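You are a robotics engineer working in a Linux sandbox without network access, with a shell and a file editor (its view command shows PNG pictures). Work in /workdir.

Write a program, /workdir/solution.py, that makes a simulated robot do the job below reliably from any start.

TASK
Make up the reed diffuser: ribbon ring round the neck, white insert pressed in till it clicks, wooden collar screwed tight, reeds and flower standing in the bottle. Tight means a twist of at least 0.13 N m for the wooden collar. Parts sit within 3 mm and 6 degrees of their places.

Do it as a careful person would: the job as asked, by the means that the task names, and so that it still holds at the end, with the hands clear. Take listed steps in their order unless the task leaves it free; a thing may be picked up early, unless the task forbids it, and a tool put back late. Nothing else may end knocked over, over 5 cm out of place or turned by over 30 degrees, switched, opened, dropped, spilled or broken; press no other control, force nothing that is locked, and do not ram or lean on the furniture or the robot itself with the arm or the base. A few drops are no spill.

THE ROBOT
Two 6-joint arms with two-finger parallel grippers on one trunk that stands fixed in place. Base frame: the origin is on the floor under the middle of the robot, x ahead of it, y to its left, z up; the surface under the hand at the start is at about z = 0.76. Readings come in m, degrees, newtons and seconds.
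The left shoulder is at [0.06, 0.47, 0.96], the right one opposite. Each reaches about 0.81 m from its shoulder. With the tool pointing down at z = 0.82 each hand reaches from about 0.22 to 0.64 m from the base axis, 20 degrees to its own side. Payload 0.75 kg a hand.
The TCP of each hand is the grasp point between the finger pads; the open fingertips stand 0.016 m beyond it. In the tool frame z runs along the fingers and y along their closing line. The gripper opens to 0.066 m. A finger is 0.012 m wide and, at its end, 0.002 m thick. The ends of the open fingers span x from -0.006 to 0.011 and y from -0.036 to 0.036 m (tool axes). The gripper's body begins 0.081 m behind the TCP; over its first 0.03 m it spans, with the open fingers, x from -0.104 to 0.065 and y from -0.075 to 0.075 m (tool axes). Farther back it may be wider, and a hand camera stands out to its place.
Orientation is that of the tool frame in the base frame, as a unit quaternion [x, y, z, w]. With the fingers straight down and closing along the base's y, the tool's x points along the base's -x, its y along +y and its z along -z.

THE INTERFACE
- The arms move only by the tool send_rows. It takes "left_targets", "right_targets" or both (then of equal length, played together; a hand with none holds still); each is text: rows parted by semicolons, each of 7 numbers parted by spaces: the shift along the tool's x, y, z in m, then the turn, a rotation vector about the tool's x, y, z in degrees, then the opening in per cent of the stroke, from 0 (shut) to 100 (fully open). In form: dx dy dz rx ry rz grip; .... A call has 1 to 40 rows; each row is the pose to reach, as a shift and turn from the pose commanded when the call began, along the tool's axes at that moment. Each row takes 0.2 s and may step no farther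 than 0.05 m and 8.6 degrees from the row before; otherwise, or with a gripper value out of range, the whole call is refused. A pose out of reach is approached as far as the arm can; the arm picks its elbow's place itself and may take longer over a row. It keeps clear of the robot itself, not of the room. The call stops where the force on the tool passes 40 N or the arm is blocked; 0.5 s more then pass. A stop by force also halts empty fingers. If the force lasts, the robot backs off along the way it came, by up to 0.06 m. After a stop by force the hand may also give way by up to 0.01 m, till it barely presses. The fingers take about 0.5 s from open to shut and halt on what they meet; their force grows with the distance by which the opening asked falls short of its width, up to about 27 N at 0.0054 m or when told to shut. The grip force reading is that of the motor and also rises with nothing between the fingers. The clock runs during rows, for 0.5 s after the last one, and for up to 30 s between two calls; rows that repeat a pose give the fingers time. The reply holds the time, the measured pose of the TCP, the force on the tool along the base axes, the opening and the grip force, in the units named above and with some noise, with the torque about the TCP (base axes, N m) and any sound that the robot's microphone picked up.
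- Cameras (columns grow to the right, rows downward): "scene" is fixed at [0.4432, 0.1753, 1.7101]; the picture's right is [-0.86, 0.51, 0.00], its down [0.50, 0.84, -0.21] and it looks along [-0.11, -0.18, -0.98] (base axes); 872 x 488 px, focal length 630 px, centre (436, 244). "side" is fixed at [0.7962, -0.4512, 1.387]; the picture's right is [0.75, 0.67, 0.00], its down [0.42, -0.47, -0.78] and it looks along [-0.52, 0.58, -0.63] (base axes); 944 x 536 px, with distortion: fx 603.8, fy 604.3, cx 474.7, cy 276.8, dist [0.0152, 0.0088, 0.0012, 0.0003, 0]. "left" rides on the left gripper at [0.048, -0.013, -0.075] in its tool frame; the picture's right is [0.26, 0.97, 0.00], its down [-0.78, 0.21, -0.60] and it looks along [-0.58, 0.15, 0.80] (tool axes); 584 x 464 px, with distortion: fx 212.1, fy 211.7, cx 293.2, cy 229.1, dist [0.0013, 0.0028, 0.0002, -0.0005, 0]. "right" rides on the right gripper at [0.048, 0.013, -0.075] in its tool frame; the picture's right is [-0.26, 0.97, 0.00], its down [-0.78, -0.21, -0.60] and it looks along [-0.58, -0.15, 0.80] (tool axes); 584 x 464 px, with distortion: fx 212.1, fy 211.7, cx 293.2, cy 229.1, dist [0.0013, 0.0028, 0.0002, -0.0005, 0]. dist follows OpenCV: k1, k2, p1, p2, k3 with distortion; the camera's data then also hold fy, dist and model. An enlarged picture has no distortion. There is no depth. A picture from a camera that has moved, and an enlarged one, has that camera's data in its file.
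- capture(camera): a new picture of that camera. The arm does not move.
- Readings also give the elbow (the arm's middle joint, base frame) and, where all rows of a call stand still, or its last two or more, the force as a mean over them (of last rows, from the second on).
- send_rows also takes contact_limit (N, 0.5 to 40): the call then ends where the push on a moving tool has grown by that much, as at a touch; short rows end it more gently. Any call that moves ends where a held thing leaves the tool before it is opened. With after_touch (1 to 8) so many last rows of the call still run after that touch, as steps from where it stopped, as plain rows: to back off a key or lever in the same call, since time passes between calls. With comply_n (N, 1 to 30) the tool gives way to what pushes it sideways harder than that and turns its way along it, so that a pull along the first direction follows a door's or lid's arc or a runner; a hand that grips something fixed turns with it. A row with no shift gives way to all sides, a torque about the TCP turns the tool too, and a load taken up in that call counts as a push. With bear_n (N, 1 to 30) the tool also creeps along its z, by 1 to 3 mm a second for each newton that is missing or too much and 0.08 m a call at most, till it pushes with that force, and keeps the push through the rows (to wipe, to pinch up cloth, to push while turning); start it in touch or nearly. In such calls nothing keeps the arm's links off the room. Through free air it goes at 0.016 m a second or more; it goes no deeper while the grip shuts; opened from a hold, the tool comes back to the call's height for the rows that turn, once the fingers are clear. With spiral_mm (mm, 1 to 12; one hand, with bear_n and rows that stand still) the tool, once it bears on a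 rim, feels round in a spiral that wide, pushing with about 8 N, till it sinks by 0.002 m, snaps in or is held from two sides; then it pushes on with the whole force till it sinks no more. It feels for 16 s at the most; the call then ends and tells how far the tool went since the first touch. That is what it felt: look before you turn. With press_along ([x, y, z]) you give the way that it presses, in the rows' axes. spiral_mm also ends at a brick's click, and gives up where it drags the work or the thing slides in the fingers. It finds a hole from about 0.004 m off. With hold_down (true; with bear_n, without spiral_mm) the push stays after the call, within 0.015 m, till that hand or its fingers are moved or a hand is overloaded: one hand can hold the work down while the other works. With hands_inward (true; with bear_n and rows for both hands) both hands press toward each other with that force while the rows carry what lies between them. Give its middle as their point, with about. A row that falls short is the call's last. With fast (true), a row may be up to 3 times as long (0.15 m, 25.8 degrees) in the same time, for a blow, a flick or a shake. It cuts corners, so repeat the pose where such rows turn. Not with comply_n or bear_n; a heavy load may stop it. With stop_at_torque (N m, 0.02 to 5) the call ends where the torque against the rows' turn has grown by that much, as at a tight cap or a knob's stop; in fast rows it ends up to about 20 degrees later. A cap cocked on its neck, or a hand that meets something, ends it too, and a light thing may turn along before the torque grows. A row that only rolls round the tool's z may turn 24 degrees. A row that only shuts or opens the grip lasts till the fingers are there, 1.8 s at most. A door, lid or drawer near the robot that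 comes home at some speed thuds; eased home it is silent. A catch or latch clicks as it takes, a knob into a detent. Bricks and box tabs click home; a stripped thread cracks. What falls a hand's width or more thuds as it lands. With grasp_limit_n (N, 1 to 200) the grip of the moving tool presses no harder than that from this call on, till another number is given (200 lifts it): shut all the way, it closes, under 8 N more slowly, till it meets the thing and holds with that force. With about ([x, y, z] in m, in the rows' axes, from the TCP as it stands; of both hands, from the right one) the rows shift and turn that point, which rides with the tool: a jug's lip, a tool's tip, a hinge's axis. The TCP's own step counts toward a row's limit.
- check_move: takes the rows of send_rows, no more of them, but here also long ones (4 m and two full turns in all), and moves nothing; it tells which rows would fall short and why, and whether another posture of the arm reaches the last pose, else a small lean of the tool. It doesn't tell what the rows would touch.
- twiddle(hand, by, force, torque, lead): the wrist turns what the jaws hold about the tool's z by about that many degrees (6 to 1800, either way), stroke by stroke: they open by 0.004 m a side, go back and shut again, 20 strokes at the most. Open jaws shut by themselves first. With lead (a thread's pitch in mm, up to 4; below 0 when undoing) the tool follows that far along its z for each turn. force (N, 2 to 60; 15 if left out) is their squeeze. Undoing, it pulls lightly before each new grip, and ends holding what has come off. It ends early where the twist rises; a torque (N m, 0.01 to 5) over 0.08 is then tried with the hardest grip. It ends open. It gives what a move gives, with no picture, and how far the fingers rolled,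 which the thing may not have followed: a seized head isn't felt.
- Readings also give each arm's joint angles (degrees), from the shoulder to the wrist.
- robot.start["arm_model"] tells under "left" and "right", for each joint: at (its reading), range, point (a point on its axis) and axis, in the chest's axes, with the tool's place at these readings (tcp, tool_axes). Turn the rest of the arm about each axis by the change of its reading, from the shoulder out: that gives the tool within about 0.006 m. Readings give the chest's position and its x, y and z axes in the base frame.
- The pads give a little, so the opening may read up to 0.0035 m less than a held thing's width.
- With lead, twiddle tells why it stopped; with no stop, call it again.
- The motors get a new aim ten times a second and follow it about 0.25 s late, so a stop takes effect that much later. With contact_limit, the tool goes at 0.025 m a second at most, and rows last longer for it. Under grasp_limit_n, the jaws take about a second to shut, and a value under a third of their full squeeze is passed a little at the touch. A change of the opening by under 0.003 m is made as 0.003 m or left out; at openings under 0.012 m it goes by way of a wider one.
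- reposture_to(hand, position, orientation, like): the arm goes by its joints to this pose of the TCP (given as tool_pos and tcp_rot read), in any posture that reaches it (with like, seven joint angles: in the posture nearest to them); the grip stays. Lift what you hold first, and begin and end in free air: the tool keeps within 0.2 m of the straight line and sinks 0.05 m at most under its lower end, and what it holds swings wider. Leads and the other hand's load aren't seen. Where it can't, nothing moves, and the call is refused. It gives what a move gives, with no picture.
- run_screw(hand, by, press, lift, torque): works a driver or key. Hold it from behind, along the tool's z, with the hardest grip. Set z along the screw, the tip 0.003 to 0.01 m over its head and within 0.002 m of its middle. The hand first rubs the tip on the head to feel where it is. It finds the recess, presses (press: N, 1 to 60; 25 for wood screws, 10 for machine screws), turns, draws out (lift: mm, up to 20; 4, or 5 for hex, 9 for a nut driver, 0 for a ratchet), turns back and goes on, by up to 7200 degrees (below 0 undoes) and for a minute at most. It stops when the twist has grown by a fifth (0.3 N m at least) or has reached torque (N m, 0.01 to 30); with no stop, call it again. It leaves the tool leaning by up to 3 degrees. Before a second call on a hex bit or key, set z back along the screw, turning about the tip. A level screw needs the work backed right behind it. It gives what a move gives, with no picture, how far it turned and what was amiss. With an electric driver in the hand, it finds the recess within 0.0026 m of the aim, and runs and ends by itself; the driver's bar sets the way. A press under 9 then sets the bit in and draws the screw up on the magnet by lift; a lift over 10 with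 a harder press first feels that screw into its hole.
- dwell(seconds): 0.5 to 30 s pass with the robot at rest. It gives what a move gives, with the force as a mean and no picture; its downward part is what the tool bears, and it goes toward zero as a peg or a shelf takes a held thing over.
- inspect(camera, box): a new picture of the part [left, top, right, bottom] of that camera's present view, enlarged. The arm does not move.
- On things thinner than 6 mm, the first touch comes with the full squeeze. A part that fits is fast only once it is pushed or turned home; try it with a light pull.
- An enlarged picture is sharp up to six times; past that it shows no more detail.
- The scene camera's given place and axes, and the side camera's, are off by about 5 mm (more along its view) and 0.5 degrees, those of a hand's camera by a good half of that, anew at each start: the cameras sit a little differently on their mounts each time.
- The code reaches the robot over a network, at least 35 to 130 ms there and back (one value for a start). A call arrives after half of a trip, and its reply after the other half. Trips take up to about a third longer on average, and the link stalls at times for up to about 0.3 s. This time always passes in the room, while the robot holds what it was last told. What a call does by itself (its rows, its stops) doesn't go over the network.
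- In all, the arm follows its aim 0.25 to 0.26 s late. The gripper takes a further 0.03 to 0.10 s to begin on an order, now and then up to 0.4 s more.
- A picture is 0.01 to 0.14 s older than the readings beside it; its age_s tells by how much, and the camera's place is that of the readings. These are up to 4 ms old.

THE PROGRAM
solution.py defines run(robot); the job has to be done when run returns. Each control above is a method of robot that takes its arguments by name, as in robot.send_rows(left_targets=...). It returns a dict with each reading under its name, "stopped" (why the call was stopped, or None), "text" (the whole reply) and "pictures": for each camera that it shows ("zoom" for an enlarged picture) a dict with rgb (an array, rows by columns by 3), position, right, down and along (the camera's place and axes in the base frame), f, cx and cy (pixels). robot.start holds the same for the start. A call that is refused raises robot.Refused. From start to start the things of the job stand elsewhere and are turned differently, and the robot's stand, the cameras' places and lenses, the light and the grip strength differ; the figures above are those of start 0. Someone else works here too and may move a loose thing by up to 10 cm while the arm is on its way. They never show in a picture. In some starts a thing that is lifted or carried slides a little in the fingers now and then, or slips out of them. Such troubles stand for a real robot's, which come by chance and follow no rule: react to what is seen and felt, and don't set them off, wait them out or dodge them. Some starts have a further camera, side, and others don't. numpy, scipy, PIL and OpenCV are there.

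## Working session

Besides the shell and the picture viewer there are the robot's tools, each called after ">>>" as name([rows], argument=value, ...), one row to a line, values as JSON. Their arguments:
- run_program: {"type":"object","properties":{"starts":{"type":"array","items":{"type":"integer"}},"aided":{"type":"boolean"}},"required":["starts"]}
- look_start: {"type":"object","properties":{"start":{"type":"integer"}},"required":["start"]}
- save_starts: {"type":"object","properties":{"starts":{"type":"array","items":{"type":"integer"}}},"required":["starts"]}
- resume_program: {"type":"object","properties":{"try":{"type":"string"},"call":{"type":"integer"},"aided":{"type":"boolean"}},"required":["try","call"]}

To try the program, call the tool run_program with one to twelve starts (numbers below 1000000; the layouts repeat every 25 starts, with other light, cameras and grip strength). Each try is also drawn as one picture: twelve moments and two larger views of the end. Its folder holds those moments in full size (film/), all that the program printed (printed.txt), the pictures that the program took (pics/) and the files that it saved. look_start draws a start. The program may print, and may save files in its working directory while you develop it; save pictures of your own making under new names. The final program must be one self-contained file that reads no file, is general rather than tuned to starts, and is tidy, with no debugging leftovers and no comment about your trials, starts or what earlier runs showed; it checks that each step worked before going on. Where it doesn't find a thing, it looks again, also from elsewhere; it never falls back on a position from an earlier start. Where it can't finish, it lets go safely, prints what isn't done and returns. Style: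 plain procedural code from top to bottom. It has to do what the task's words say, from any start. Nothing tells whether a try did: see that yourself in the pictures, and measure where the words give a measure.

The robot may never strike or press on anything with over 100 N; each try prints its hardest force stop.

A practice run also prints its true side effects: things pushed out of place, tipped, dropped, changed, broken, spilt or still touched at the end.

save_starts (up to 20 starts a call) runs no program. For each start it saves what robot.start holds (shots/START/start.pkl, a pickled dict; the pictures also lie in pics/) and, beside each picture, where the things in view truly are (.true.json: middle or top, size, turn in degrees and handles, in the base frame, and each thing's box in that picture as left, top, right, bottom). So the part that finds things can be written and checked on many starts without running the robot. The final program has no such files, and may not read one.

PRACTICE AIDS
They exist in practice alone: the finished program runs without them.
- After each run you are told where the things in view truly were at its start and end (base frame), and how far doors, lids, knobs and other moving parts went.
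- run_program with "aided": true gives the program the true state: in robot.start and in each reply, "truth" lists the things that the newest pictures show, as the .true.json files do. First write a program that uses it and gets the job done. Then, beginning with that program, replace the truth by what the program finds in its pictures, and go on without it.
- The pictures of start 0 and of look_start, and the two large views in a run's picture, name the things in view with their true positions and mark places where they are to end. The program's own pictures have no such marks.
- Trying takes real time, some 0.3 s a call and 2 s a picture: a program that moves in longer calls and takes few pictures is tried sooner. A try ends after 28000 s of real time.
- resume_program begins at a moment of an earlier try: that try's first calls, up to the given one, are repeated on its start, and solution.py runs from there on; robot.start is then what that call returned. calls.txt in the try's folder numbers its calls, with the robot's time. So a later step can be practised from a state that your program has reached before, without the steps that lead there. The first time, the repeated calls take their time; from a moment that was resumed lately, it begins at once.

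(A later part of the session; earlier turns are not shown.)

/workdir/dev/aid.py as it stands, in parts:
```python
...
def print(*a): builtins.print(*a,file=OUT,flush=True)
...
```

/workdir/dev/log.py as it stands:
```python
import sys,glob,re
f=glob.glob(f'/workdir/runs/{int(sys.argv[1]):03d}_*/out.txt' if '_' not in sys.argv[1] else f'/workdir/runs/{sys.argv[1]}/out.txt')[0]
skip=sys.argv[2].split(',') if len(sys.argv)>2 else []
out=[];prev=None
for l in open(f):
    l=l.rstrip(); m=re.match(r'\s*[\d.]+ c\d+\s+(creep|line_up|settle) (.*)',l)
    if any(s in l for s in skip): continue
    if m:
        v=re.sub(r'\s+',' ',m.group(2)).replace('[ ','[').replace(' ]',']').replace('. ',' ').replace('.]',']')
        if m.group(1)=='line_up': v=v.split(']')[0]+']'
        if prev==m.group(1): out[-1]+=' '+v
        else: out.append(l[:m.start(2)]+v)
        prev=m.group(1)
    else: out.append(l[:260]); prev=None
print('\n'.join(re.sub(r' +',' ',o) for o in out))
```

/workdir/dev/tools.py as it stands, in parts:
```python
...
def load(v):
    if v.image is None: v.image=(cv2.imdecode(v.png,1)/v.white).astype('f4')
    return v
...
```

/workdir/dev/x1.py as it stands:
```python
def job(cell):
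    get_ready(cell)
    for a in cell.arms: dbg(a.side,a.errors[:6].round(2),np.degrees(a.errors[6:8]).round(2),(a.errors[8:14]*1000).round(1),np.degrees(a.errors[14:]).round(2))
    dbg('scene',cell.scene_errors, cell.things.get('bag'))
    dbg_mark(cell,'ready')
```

View /workdir/v/a.png

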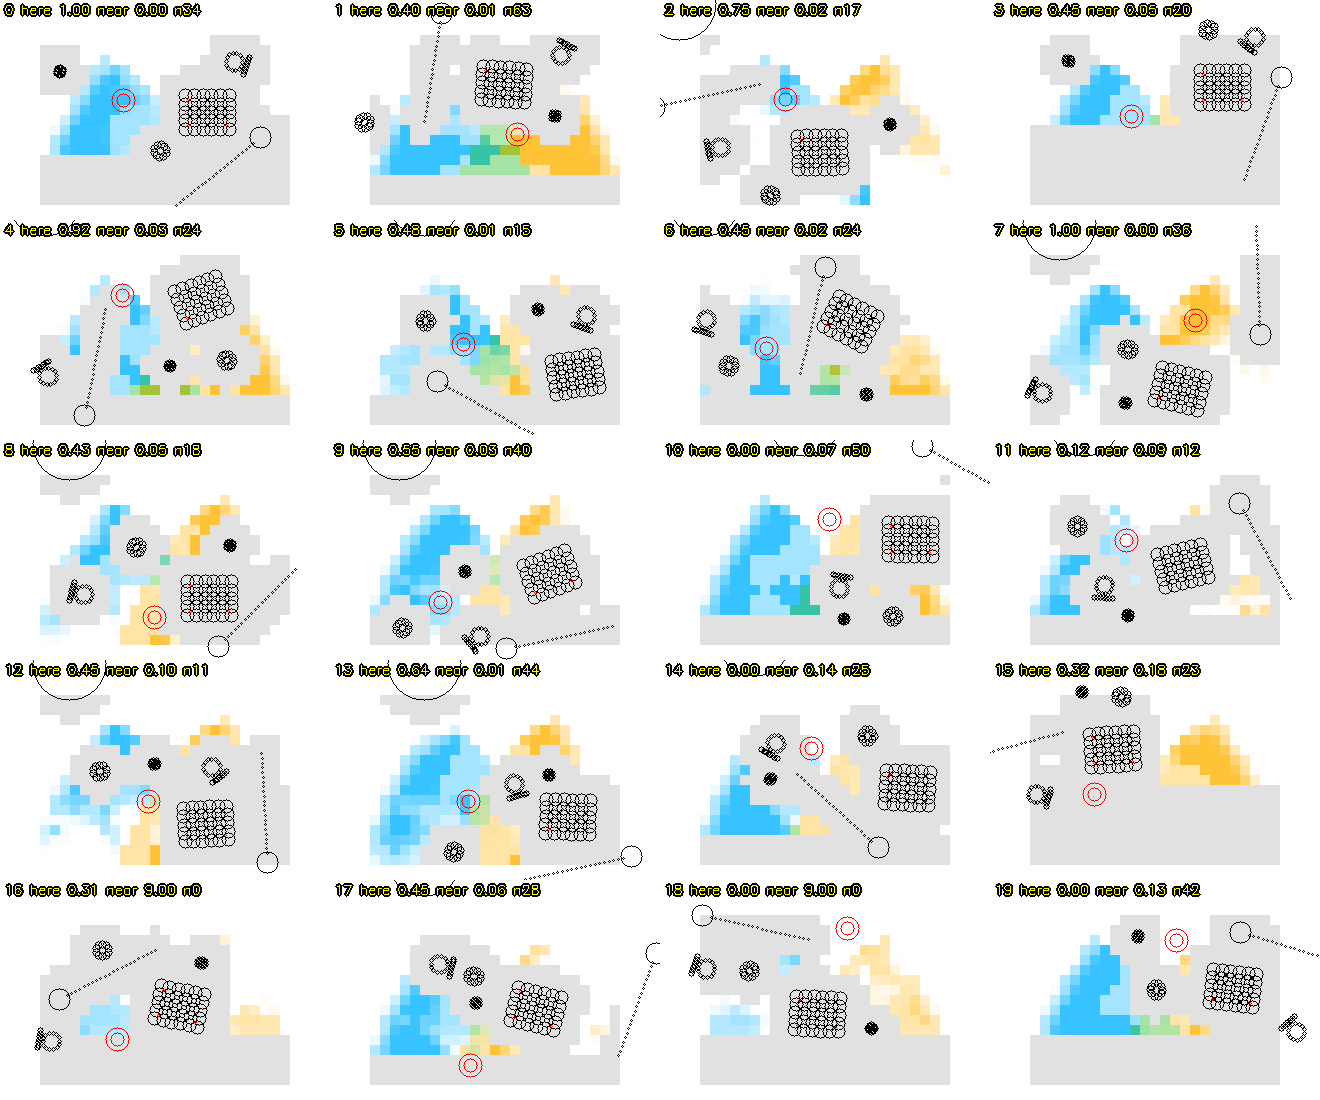

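```bash
cd /workdir; grep -l "'ring'" dev/x*.py | head -3; cat dev/x2.py; python dev/log.py 18 | tail -22 | cut -c1-170; python - <<'E'
import json,glob
import numpy as np
for s in range(20):
    T=[t for f in glob.glob(f'shots/{s}/pics/*.true.json') for t in json.load(open(f))['things']]
    b=[t for t in T if t['name']=='reed block'][0]; a=np.radians(b['yaw']); R=np.array([[np.cos(a),-np.sin(a)],[np.sin(a),np.cos(a)]])
    r={tuple(np.round((np.array(t['centre'][:2])-b['centre'][:2])@R*1000).astype(int).tolist())+(t['tilt'],) for t in T if t['name']=='reed'}
    f=[t for t in T if t['name']=='wood flower'][0]
    print(s,sorted(r),f['centre'],f['tilt'],f['size'])
E
```

```text
dev/x16.py
dev/x17.py
dev/x19.py
def vantage(cell,arm,target,dist,elev,bear=None):
    r=cell.random; n=3000
    b=r.uniform(-180,180,n) if bear is None else bear+r.uniform(-10,10,n)
    eye=target+dist*(turn(2,b)@turn(1,-elev))[:,:,0]
    axes=tool_axes(r.uniform(-180,180,n),r.uniform(0,90,n),r.choice([0,180],n)+r.uniform(-20,20,n))
    place=eye-axes@arm.mount[0]
    d=unit(((target-eye)[:,None]@(axes@arm.mount[1]))[:,0])
    ok=(d[:,2]>0.8)&(d[:,1]<-0.1)&(np.abs(d[:,0])<0.3)
    j=joints_for(arm,place,axes); j=j[ok&(range_left(j)>3)]
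    if not len(j): return None
    c=clearance(arm,j,hand_beads(arm.opening),obstacles(cell,arm)); j=j[c>0.012]
    if not len(j): return None
    return j[np.argmin(norm(j-arm.joints))]
def job(cell):
    arm=cell.arms[0]; b=cell.things['bottle']
    for elev,dist in((80,0.15),(60,0.15),(45,0.15),(30,0.15),(15,0.15),(0,0.16)):
        j=vantage(cell,arm,b.place+0.105*Z,dist,elev)
        if j is None: dbg('none',elev); continue
        travel(cell,arm,j)
        look(cell,arm,b.place+[0*Z,0.118*Z],0.03); look(cell,arm,b.place+0.105*Z,0.03)
 132.9 c87 TRUE ring [0.4392 0.083 0.8515] yaw -47.0 tilt 0
 132.9 c87 TRUE bottle [0.439 0.083 0.76 ] yaw -46.0 tilt 0
 132.9 c87 MARK ring
 132.9 c87 plan left [29.1188 43.8608 76.7634 3.4309 60.0731 -1.2755] 1.9942159460213496 [ 0. -0. -1.]
 132.9 c87 TRUE insert [0.497 0.21 0.7595] yaw -7.0 tilt 0
 134.1 c88 travel right 0 2 [ -8. -29. 108. 3. 80. -9.] [0.052 0.221]
 138.3 c89 travel left 0 2 [29. 37. 77. 3. 60. -1.] [0.221 0.055]
 141.6 c91 line_up [4.3 -3.5 -0] [-3.7 3.1 -0] [-0.2 -0.6 -0] [0.5 -0.7 -0]
 151.2 c100 at grasp [-2.5215 1.9278 -2.2422] [0.4994 0.2081 0.772 ]
 152.7 c101 opening 0.0245
 154.3 c103 load 0.5 [ 0.647 -0.4101 -1.5933] [-4.8711 2.2199]
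 154.3 c103 Traceback (most recent call last):
 File "solution.py", line 1289, in run
 try: job(cell)
 ~~~^^^^^^
 File "solution.py", line 1273, in job
 take(cell,'insert',plan); measure_load(cell,arm); dbg_true('insert'); dbg(carried(arm).place)
 ~~~~~~~~~~~~^^^^^^^^^^
 File "solution.py", line 1162, in measure_load
 raise RuntimeError(f"the {thing.name} has slipped in the fingers")
RuntimeError: the insert has slipped in the fingers

0 [(-38, -26, 1), (-38, 26, 1), (38, -26, 1)] [0.302, -0.114, 0.765] 82 [0.04, 0.04, 0.236]
1 [(-37, -27, 1), (-37, 25, 1), (38, -26, 1)] [0.514, 0.122, 0.771] 85 [0.04, 0.04, 0.236]
2 [(-39, 26, 1), (-37, -26, 1), (38, -26, 1)] [0.446, 0.246, 0.771] 86 [0.04, 0.04, 0.236]
3 [(-37, -26, 1), (-37, 26, 1), (38, -26, 1)] [0.391, -0.219, 0.768] 84 [0.04, 0.04, 0.236]
4 [(-38, -26, 1), (-37, 26, 1), (37, -26, 1)] [0.346, 0.141, 0.771] 86 [0.04, 0.04, 0.236]
5 [(-37, -25, 1), (-37, 26, 1), (37, -26, 1)] [0.269, 0.028, 0.768] 84 [0.04, 0.04, 0.236]
6 [(-38, 26, 1), (-37, -26, 1), (37, -25, 1)] [0.448, 0.022, 0.772] 85 [0.04, 0.04, 0.236]
7 [(-38, -26, 1), (-38, 26, 1), (37, -26, 1)] [0.51, -0.207, 0.771] 85 [0.04, 0.04, 0.236]
8 [(-38, -26, 1), (-38, 26, 1), (38, -25, 1)] [0.298, -0.178, 0.772] 85 [0.04, 0.04, 0.236]
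9 [(-38, -26, 1), (-37, 27, 1), (38, -26, 1)] [0.243, -0.12, 0.772] 85 [0.04, 0.04, 0.236]
10 [(-38, -27, 1), (-38, 25, 1), (37, -25, 1)] [0.579, -0.283, 0.772] 85 [0.04, 0.04, 0.236]
11 [(-38, 26, 1), (-37, -26, 1), (37, -26, 1)] [0.426, -0.216, 0.772] 85 [0.04, 0.04, 0.236]
12 [(-38, 26, 1), (-37, -26, 1), (38, -25, 1)] [0.335, -0.2, 0.771] 86 [0.04, 0.04, 0.236]
13 [(-38, -26, 1), (-38, 26, 1), (37, -26, 1)] [0.226, -0.176, 0.771] 86 [0.04, 0.04, 0.236]
14 [(-38, -26, 1), (-37, 26, 1), (37, -26, 1)] [0.332, -0.033, 0.771] 86 [0.04, 0.04, 0.236]
15 [(-38, -25, 1), (-37, 27, 1), (37, -27, 1)] [0.464, 0.299, 0.771] 85 [0.04, 0.04, 0.236]
16 [(-38, -26, 1), (-38, 26, 1), (37, -25, 1)] [0.446, 0.123, 0.771] 85 [0.04, 0.04, 0.236]
17 [(-37, -27, 1), (-37, 26, 1), (38, -25, 1)] [0.399, -0.288, 0.772] 85 [0.04, 0.04, 0.236]
18 [(-38, -25, 1), (-37, 26, 1), (37, -25, 1)] [0.547, 0.148, 0.772] 85 [0.04, 0.04, 0.236]
19 [(-38, -26, 1), (-37, 26, 1), (37, -26, 1)] [0.506, -0.267, 0.771] 85 [0.04, 0.04, 0.236]
```

```bash
cd /workdir; wc -l src/*.py dev/*.py; cat build.sh
```

```text
    81 src/p1_base.py
   311 src/p2_vision.py
   298 src/p3_arm.py
   140 src/p4_plan.py
   260 src/p5_map.py
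   184 src/p6_parts.py
    69 src/p7_hold.py
    92 src/p8_insert.py
    33 dev/aid.py
    24 dev/c1.py
    48 dev/c2.py
    60 dev/dbg.py
    22 dev/e1.py
    20 dev/e10.py
    16 dev/e2.py
    21 dev/e3.py
    27 dev/e4.py
    23 dev/e5.py
    36 dev/e6.py
    23 dev/e7.py
    12 dev/e8.py
    12 dev/e9.py
     3 dev/ed.py
    16 dev/h_screw.py
    58 dev/kin.py
    13 dev/lay.py
    49 dev/lib0.py
    15 dev/log.py
    10 dev/m1.py
    17 dev/m2.py
    19 dev/sheet.py
     7 dev/show.py
     5 dev/t1.py
    15 dev/t2.py
    14 dev/t3.py
    11 dev/t4.py
    49 dev/t5.py
    53 dev/tools.py
     5 dev/x1.py
    14 dev/x10.py
    16 dev/x11.py
    30 dev/x12.py
    16 dev/x13.py
    10 dev/x14.py
    18 dev/x15.py
     7 dev/x16.py
    18 dev/x17.py
     8 dev/x18.py
    21 dev/x19.py
    20 dev/x2.py
    37 dev/x20.py
    31 dev/x21.py
    26 dev/x22.py
    32 dev/x23.py
    21 dev/x24.py
    26 dev/x25.py
    12 dev/x3.py
    23 dev/x4.py
    12 dev/x5.py
    20 dev/x6.py
     9 dev/x7.py
     8 dev/x8.py
     8 dev/x9.py
  2614 total
#!/bin/bash
# build.sh            -> full debug build;  build.sh x1 [cell.pkl] -> experiment dev/x1.py (optionally resumed from a saved cell); build.sh final
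cd /workdir
if [ "$1" = final ]; then cat src/p*.py | grep -v '#DBG' > solution.py; exit; fi
cat src/p*.py dev/dbg.py > solution.py
if [ -n "$1" ] && [ "$1" != - ]; then cat dev/$1.py >> solution.py; fi
python - "$2" >> solution.py <<'PY'
import sys,base64,zlib,pickle,re
f=sys.argv[1]
if f:
    c=pickle.load(open(f,'rb'))
    import numpy as np
    for p in c.cameras.values(): p['rgb']=np.zeros_like(p['rgb'])
    print('_CELL=%r'%base64.b64encode(zlib.compress(pickle.dumps(c)))); print('_ST.calls=%s'%re.findall(r'_(\d+)\.pkl',f)[0])
else: print('_CELL=None')
print('''
def run(robot):
    import base64,zlib,traceback
    robot=dbg_wrap(robot)
    if _CELL: cell=_pk.loads(zlib.decompress(base64.b64decode(_CELL))); cell.robot=robot
    else: cell=make_cell(robot)
    try: job(cell)
    except Exception: dbg(traceback.format_exc()); print(traceback.format_exc()[-300:])
    dbg_end()''')
PY
```

```bash
cd /workdir; cat src/p1_base.py src/p2_vision.py
```

```text
"""Make up the reed diffuser: ribbon ring, insert, collar, reeds and flower.

The scene camera maps the table, the hand cameras calibrate the arms and measure every
grasp and every fit, and each step is checked in pictures before the next one begins.
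Lengths are in metres, angles in degrees, all in the base frame unless a name says otherwise.
"""
from types import SimpleNamespace as Record

import cv2
import numpy as np
from scipy.ndimage import gaussian_filter1d
from scipy.optimize import least_squares
from scipy.spatial.transform import Rotation

X, Y, Z = np.eye(3)
TABLE = 0.76

# Round parts as stacks of cylinders (radius, bottom, top), and the radii of their holes.
SHOULDER, MOUTH = 0.092, 0.118
STACK = {
    "ring": [(0.020, 0.0, 0.009)],
    "insert": [(0.0096, 0.0, 0.0004), (0.01003, 0.0004, 0.0105), (0.0126, 0.0105, 0.0109),
               (0.01296, 0.0109, 0.0122), (0.0125, 0.0122, 0.0127)],
    "collar": [(0.0195, 0.0, 0.024)],
    "bottle": [(0.0236, 0.001, 0.045), (0.024, 0.045, 0.089), (0.0215, 0.089, SHOULDER), (0.0128, SHOULDER, MOUTH)],
}
HOLE = {"ring": 0.0144, "insert": 0.007, "collar": 0.009}
BOW = np.array([[x, y, 0.0045] for x in np.arange(-0.018, 0.019, 0.003) for y in (-0.023, -0.025)])
BLOCK = np.array([0.110, 0.090, 0.034])
REED_HOLES = [np.array([x, y, 0.0]) for x in (-0.038, 0.038) for y in (-0.026, 0.026)]
REED, STEM, HEAD, STICK_RADIUS = 0.190, 0.200, 0.036, 0.002


# ---------------------------------------------------------------- geometry

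def norm(v):
    return np.linalg.norm(v, axis=-1)


def unit(v):
    return v / np.maximum(norm(v), 1e-12)[..., None]


def angle_between(a, b):
    return np.degrees(np.arccos(np.clip(np.sum(unit(a) * unit(b), axis=-1), -1, 1)))


def turn(axis, degrees):
    """Rotation matrices about the x, y or z axis (0, 1, 2), one for each angle."""
    a = np.radians(degrees)
    i, j = (axis + 1) % 3, (axis + 2) % 3
    m = np.zeros(np.shape(a) + (3, 3))
    m[..., axis, axis] = 1
    m[..., i, i] = m[..., j, j] = np.cos(a)
    m[..., j, i] = np.sin(a)
    m[..., i, j] = -m[..., j, i]
    return m


def spin(vector):
    """Rotation matrix of a rotation vector in radians."""
    return Rotation.from_rotvec(vector).as_matrix()


def swing(a, b):
    """The smallest rotation that takes direction a to direction b."""
    return spin(unit(np.cross(a, b)) * np.radians(angle_between(a, b)))


def heading(v):
    return np.degrees(np.arctan2(v[..., 1], v[..., 0]))


def circle(radius, z, count=72):
    a = np.linspace(0, 2 * np.pi, count, endpoint=False)
    return np.stack([radius * np.cos(a), radius * np.sin(a), np.full(count, z)], axis=1)


def line(a, b, count):
    return a + np.linspace(0, 1, count)[:, None] * (b - a)


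# ---------------------------------------------------------------- pictures

# Colour channels, on pictures scaled so that the cloth is (1, 1, 1).
LIGHT, GREEN, PINK, YELLOW = np.array([[1 / 3, 1 / 3, 1 / 3], [0, 1, 0], [1, -2, 1], [0.5, 0.5, -1]])


def make_view(picture, eye, axes, white=None):
    """A distortion-free picture, balanced on the cloth, with the camera's place and axes."""
    rgb = picture["rgb"].astype(np.float32)
    focal = np.array([picture["f"], picture.get("fy", picture["f"])])
    centre = np.array([picture["cx"], picture["cy"]]) - 0.5
    if "dist" in picture:
        matrix = np.array([[focal[0], 0, centre[0]], [0, focal[1], centre[1]], [0, 0, 1]])
        rgb = cv2.undistort(rgb, matrix, np.asarray(picture["dist"], float))
    if white is None:
        pixels = rgb[::3, ::3].reshape(-1, 3)
        blue = pixels[:, 2]
        white = np.median(pixels[blue >= 0.7 * np.percentile(blue, 95)], axis=0)
    return Record(image=rgb / white.astype(np.float32), white=white, eye=eye, axes=axes,
                  focal=focal, centre=centre, size=np.array(rgb.shape[1::-1]))


def project(view, points):
    local = (points - view.eye) @ view.axes
    return local[..., :2] / np.maximum(local[..., 2:], 1e-4) * view.focal + view.centre


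def ray(view, pixels):
    flat = (pixels - view.centre) / view.focal
    return unit(np.concatenate([flat, np.ones_like(flat[..., :1])], axis=-1) @ view.axes.T)


def in_view(view, pixels, border=2):
    return np.all((pixels >= border) & (pixels <= view.size - 1 - border), axis=-1)


def sample(image, pixels, outside=0.0):
    """Picture values at an array of pixels of any shape."""
    shape = pixels.shape[:-1]
    grid = np.clip(pixels, -1e4, 1e4).astype(np.float32).reshape(shape[0], -1, 2)
    values = cv2.remap(image, grid, None, cv2.INTER_LINEAR, borderValue=(outside,) * 3)
    return values.reshape(shape + image.shape[2:])


def ramp(value, low, high):
    return np.clip((value - low) / (high - low), 0, 1).astype(np.float32)


def colour_masks(image):
    """How much each pixel looks like each material, from 0 to 1."""
    log = np.log(np.maximum(image, 0) + 0.03)
    red, yellow = log[..., 0] - log[..., 1], log[..., 1] - log[..., 2]
    light = image.mean(axis=-1)
    lit = ramp(light, 0.10, 0.16)
    return Record(
        light=light,
        ribbon=ramp(red - yellow, 1.0, 1.5) * lit,
        liquid=ramp(red - yellow, 0.25, 0.4) * ramp(red - yellow, 1.5, 1.1) * ramp(yellow, 0.12, 0.04) * lit,
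        pine=ramp(yellow, 0.10, 0.2) * ramp(light, 0.42, 0.55) * ramp(red - yellow, 0.1, 0.0),
        walnut=ramp(red + yellow, 0.15, 0.3) * ramp(yellow, -0.02, 0.06) * ramp(light, 0.62, 0.5),
        cloth=ramp(np.hypot(red, yellow), 0.2, 0.12) * ramp(light, 0.4, 0.55),
        white=ramp(np.hypot(red, yellow), 0.16, 0.1) * ramp(light, 0.6, 0.9),
        dark=ramp(light, 0.65, 0.4))


# ---------------------------------------------------------------- finding things roughly

GRID = 0.0015


def table_grid(low=(0.12, -0.48), high=(0.72, 0.48)):
    x, y = np.meshgrid(np.arange(low[0], high[0], GRID), np.arange(low[1], high[1], GRID), indexing="ij")
    return np.stack([x, y, np.zeros_like(x)], axis=-1)


def level_masks(view, grid, z):
    """The colour masks of a view, laid out on the level plane at height z."""
    return colour_masks(sample(view.image, project(view, grid + z * Z), outside=0.0))


def kernel_points(reach):
    steps = np.arange(-round(reach / GRID), round(reach / GRID) + 1) * GRID
    return np.stack(np.meshgrid(steps, steps, indexing="ij"), axis=-1)


def mean_under(mask, kernel):
    kernel = kernel.astype(np.float32)
    return cv2.filter2D(mask, -1, kernel / kernel.sum(), borderType=cv2.BORDER_CONSTANT)


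def band(mask, inner, outer):
    """Mean of a mask over the annulus round each place."""
    radius = norm(kernel_points(outer))
    return mean_under(mask, (radius >= inner) & (radius <= outer))


def peaks(score, least, count):
    """Indices of the best separate maxima of a score map."""
    score, found = score.copy(), []
    while len(found) < count and score.max() > least:
        i, j = np.unravel_index(np.argmax(score), score.shape)
        found.append((i, j))
        score[max(i - 12, 0):i + 13, max(j - 12, 0):j + 13] = -1
    return found


def spot(view, name, grid, base=TABLE):
    """Likely poses of a thing that stands on the plane at height base, best first."""
    yaw = np.zeros(grid.shape[:2])
    if name == "ring":
        m = level_masks(view, grid, base + 0.005).ribbon
        score = band(m, 0.015, 0.0195) - band(m, 0, 0.008) - band(m, 0.028, 0.034)
    elif name == "insert":
        m = level_masks(view, grid, base + 0.013)
        rim = band(m.white, 0.008, 0.012)
        hole = band(m.light, 0, 0.005) / np.maximum(band(m.light, 0.008, 0.012), 0.1)
        score = rim ** 2 * ramp(hole, 0.9, 0.45) * (1 - band(m.dark, 0.017, 0.024))
    elif name == "collar":
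        m = level_masks(view, grid, base + 0.024)
        score = band(m.pine, 0.011, 0.018) * band(m.dark, 0, 0.007) - band(m.pine, 0.032, 0.038)
    elif name == "bottle":
        masks = [level_masks(view, grid, base + z).liquid for z in (0.02, 0.04, 0.06)]
        score = np.mean([band(m, 0, 0.018) - band(m, 0.034, 0.044) for m in masks], axis=0)
    else:
        m = level_masks(view, grid, base + 0.8 * BLOCK[2])
        yaws, scores = np.arange(0, 180, 7.5), []
        for a in yaws:
            beyond = np.max(np.abs(kernel_points(0.095) @ turn(2, a)[:2, :2]) - BLOCK[:2] / 2, axis=-1)
            scores.append(mean_under(m.walnut, beyond < 0) * mean_under(m.cloth, (beyond > 0.004) & (beyond < 0.016)))
        score, yaw = np.max(scores, axis=0), yaws[np.argmax(scores, axis=0)]
    return [Record(name=name, place=grid[k] + base * Z, axes=turn(2, yaw[k]), score=float(score[k]))
            for k in peaks(score, 0.2, 3)]


# ---------------------------------------------------------------- fitting outlines

def crosses(eye, points, cylinders, reach):
    """Whether the sight lines to the points, up to reach times as far, pass through a cylinder."""
    d = points - eye
    a, b = np.maximum(np.sum(d[:, :2] ** 2, axis=1), 1e-12), d[:, :2] @ eye[:2]
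    dz = np.where(np.abs(d[:, 2]) < 1e-9, 1e-9, d[:, 2])
    hit = np.zeros(len(points), bool)
    for radius, bottom, top in cylinders:
        root = b * b - a * (eye[:2] @ eye[:2] - (radius - 3e-5) ** 2)
        half = np.sqrt(np.maximum(root, 0))
        t0, t1 = (bottom + 3e-5 - eye[2]) / dz, (top - 3e-5 - eye[2]) / dz
        enter = np.maximum((-b - half) / a, np.minimum(t0, t1))
        leave = np.minimum(np.minimum((half - b) / a, np.maximum(t0, t1)), reach)
        hit |= (root > 0) & (enter < leave) & (leave > 0)
    return hit


def contour(points, tangents, inward, channel, least, full, either=False):
    """Edge points that are higher in a colour channel on their inward side (or on either), by least to full."""
    rows = np.ones((len(points), 1))
    return np.hstack([points, rows * tangents, rows * inward, rows * channel, rows * least, rows * full, rows * either])


def round_edge(points, sign, *colour):
    out = unit(points * [1, 1, 0])
    return contour(points, np.cross(Z, out), -sign * out, *colour)


def silhouette(eye, cylinders, *colour):
    """The outline of a stack of cylinders against what lies behind it."""
    parts = []
    for radius, bottom, top in cylinders:
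        for z in (bottom, top):
            rim = circle(radius, z, 96)
            rim = rim[~crosses(eye, rim, cylinders, np.inf)]
            parts.append(round_edge(rim, 1, *colour))
        if norm(eye[:2]) > radius * 1.02:
            spread = np.degrees(np.arccos(radius / norm(eye[:2])))
            for side in (-1, 1):
                out = turn(2, heading(eye) + side * spread)[:, 0]
                count = max(int((top - bottom) / 0.002), 3)
                edge = line(radius * out + bottom * Z, radius * out + top * Z, count)[1:-1]
                parts.append(contour(edge[~crosses(eye, edge, cylinders, np.inf)], Z, -out, *colour))
    return np.vstack(parts)


def near_side(eye, rim, least=0.0):
    return rim[unit(rim[:, :2]) @ unit(eye[:2]) > least]


def through(eye, rim, z, radius):
    """The points of a rim whose sight lines pass inside the circle of that radius at height z."""
    t = (z - eye[2]) / (rim[:, 2:] - eye[2])
    return rim[norm((eye + t * (rim - eye))[:, :2]) < radius]


def outline(name, eye):
    """The edges of a thing that show from an eye, both in the thing's own frame."""
    if name == "block":
        return block_outline(eye)
    stack, top = STACK[name], STACK[name][-1][2]
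    if name == "bottle":
        edges = silhouette(eye, stack, -GREEN, 0.025, 0.10)
        return edges[(edges[:, 2] < SHOULDER + 1e-4) | (edges[:, 2] > MOUTH - 1e-4)]
    hole = HOLE[name]
    if name == "ring":
        upper, lower = circle(hole, top - 0.001), circle(hole, 0.001)
        inner = np.vstack([through(eye, upper, 0.001, hole), through(eye, lower, top - 0.001, hole)])
        return np.vstack([silhouette(eye, stack, PINK, 0.12, 0.4), round_edge(inner, -1, PINK, 0.12, 0.4)])
    if name == "collar":
        mouth = circle(hole, top - 0.0015)
        mouth = through(eye, mouth, top, hole + 0.0015)
        return np.vstack([silhouette(eye, stack, YELLOW, 0.04, 0.2), round_edge(mouth, -1, LIGHT, 0.1, 0.6)])
    mouth = near_side(eye, through(eye, circle(hole, top - 0.001), top, hole + 0.001), -0.2)
    return np.vstack([round_edge(circle(0.0128, top, 96), 1, LIGHT, 0.03, 0.6), round_edge(mouth, -1, LIGHT, 0.1, 0.8)])


def shaded_outline(name, eye):
    """The edges of the white insert in the shade of a hand, where it may be lighter or darker than what is behind."""
    colour, hole = (GREEN, 0.04, 0.25, True), HOLE[name]
    upper, lower = circle(hole, 0.0117, 96), circle(hole, 0.0, 96)
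    inner = np.vstack([through(eye, upper, 0.0, hole), through(eye, lower, 0.0117, hole)])
    return np.vstack([silhouette(eye, STACK[name], *colour), round_edge(inner, -1, *colour)])


def rim_outline(name, eye):
    """The bottle's body and the whole rim of its mouth, which shows from close by."""
    body = outline(name, eye)
    return np.vstack([body[body[:, 2] < SHOULDER + 1e-4], round_edge(circle(0.0128, MOUTH, 120), 1, GREEN, 0.03, 0.15, True)])


def block_outline(eye):
    half, middle, parts = BLOCK / 2, BLOCK[2] / 2 * Z, []
    for k in range(3):
        i, j = (k + 1) % 3, (k + 2) % 3
        for si in (-1, 1):
            for sj in (-1, 1):
                offset = si * half[i] * np.eye(3)[i] + sj * half[j] * np.eye(3)[j]
                facing = (eye - middle - offset)[[i, j]] * [si, sj] > 0
                if facing[0] != facing[1]:
                    along = 0.92 * half[k] * np.eye(3)[k]
                    edge = line(middle + offset - along, middle + offset + along, int(BLOCK[k] / 0.003))
                    parts.append(contour(edge, np.eye(3)[k], -unit(offset), -LIGHT, 0.12, 1.0))
    return np.vstack(parts)


def find_edges(view, points, tangents, inward, colours, reach, coarse):
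    """Look across each contour point for its edge: normals, offsets in pixels, and which were found."""
    pixels = project(view, points)
    along = unit(project(view, points + 1e-4 * tangents) - pixels)
    normal = along[:, ::-1] * [1, -1]
    normal *= np.sign(np.sum(normal * (project(view, points + 1e-4 * inward) - pixels), axis=1))[:, None]
    steps = np.arange(-reach - 4, reach + 4.01, 0.5)
    strip = pixels[:, None, None] + steps[:, None, None] * normal[:, None, None] \
        + np.array([-1.0, 0, 1])[:, None] * along[:, None, None]
    rgb = sample(view.image, strip).mean(axis=2)
    value = np.einsum("nsc,nc->ns", rgb, colours[:, :3])
    least, full, either = colours[:, 3], colours[:, 4:5], colours[:, 5:] > 0
    if coarse:
        value = np.where(either, value, np.minimum(value, value.min(axis=1, keepdims=True) + 1.5 * full))
    slope = gaussian_filter1d(value, 1.8, axis=1, order=1) * 6
    slope = np.where(either, np.abs(slope), slope)
    crest = (slope >= np.roll(slope, 1, axis=1)) & (slope >= np.roll(slope, -1, axis=1)) & (np.abs(steps) <= reach)
    merit = crest * np.minimum(slope, full) * np.exp(-0.5 * (steps / reach) ** 2)
    best, rows = np.clip(np.argmax(merit, axis=1), 7, len(steps) - 8), np.arange(len(points))
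    a, b, c = slope[rows, best - 1], slope[rows, best], slope[rows, best + 1]
    offset = steps[best] + 0.25 * np.clip((c - a) / np.maximum(2 * b - a - c, 1e-9), -1, 1)
    light = rgb.mean(axis=2)
    black = (light < 0.33) & (np.ptp(rgb, axis=2) < 0.08)
    brighter = colours[:, :3].sum(axis=1)
    hidden = np.where(brighter < -0.5, light[rows, best - 7] < 0.45,
                      black[rows, best - 7] & (brighter < 0.5) | black[rows, best + 7] & (colours[:, 0] > 0))
    usable = in_view(view, pixels, 5) & ~hidden
    return normal, offset, usable & crest[rows, best] & (b > 0.6 * least), usable


def fit(view, thing, reach=0.004, slack=(0.02, 0.02, 0.02), lean=5.0, edges_of=None, hidden=None):
    """Refine a thing's pose until its outline lies on the picture's edges.

    The pose may move by about slack and lean. The result tells which share of the visible
    outline was matched, and how sharply the picture fixes the pose.
    """
    place, axes = thing.place.copy(), thing.axes.copy()
    prior = np.diag(1 / np.r_[slack, np.radians([lean, lean, 10.0 if thing.name == "block" else 0.01])] ** 2)
    result = Record(**{**vars(thing), "match": 0.0, "count": 0})
    for share in (1, 1, 0.6, 0.35, 0.2, 0, 0):
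        edges = (edges_of or outline)(thing.name, (view.eye - place) @ axes)
        points = place + edges[:, :3] @ axes.T
        if hidden is not None:
            keep = ~hidden(points)
            edges, points = edges[keep], points[keep]
        if len(points) < 12:
            return result
        scale = view.focal[0] / np.median(norm(points - view.eye))
        width = max(round(share * reach * scale), 2)
        normal, offset, found, usable = find_edges(
            view, points, edges[:, 3:6] @ axes.T, edges[:, 6:9] @ axes.T, edges[:, 9:], width, share > 0.3)
        if found.sum() < 12:
            return result
        pixels = project(view, points)
        moves = [np.broadcast_to(e, points.shape) for e in np.eye(3)] + [np.cross(e, points - place) for e in axes.T]
        jacobian = np.stack([np.sum((project(view, points + 1e-5 * m) - pixels) * normal, axis=1) for m in moves], 1) / 1e-5
        gone = np.r_[place - thing.place, Rotation.from_matrix(thing.axes.T @ axes).as_rotvec()]
        step = np.zeros(6)
        for spread in np.array([1, 0.6, 0.4, 0.25, 0.25]) * max(width, 2.5):
            weight = found / (1 + ((offset - jacobian @ step) / spread) ** 2) ** 2 / max(1.5, width / 2) ** 2
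            sharp = jacobian.T @ (weight[:, None] * jacobian)
            step = np.linalg.solve(sharp + prior, jacobian.T @ (weight * offset) - prior @ gone)
        place, axes = place + step[:3], axes @ spin(step[3:])
    good = found & (np.abs(offset - jacobian @ step) < max(1.0, 0.00025 * scale))
    vars(result).update(place=place, axes=axes, match=good.sum() / max(usable.sum(), 0.5 * len(points)),
                        count=int(good.sum()), sharp=sharp)
    result.debug = (pixels, pixels + offset[:, None] * normal, good, usable, edges)  #DBG
    return result
```

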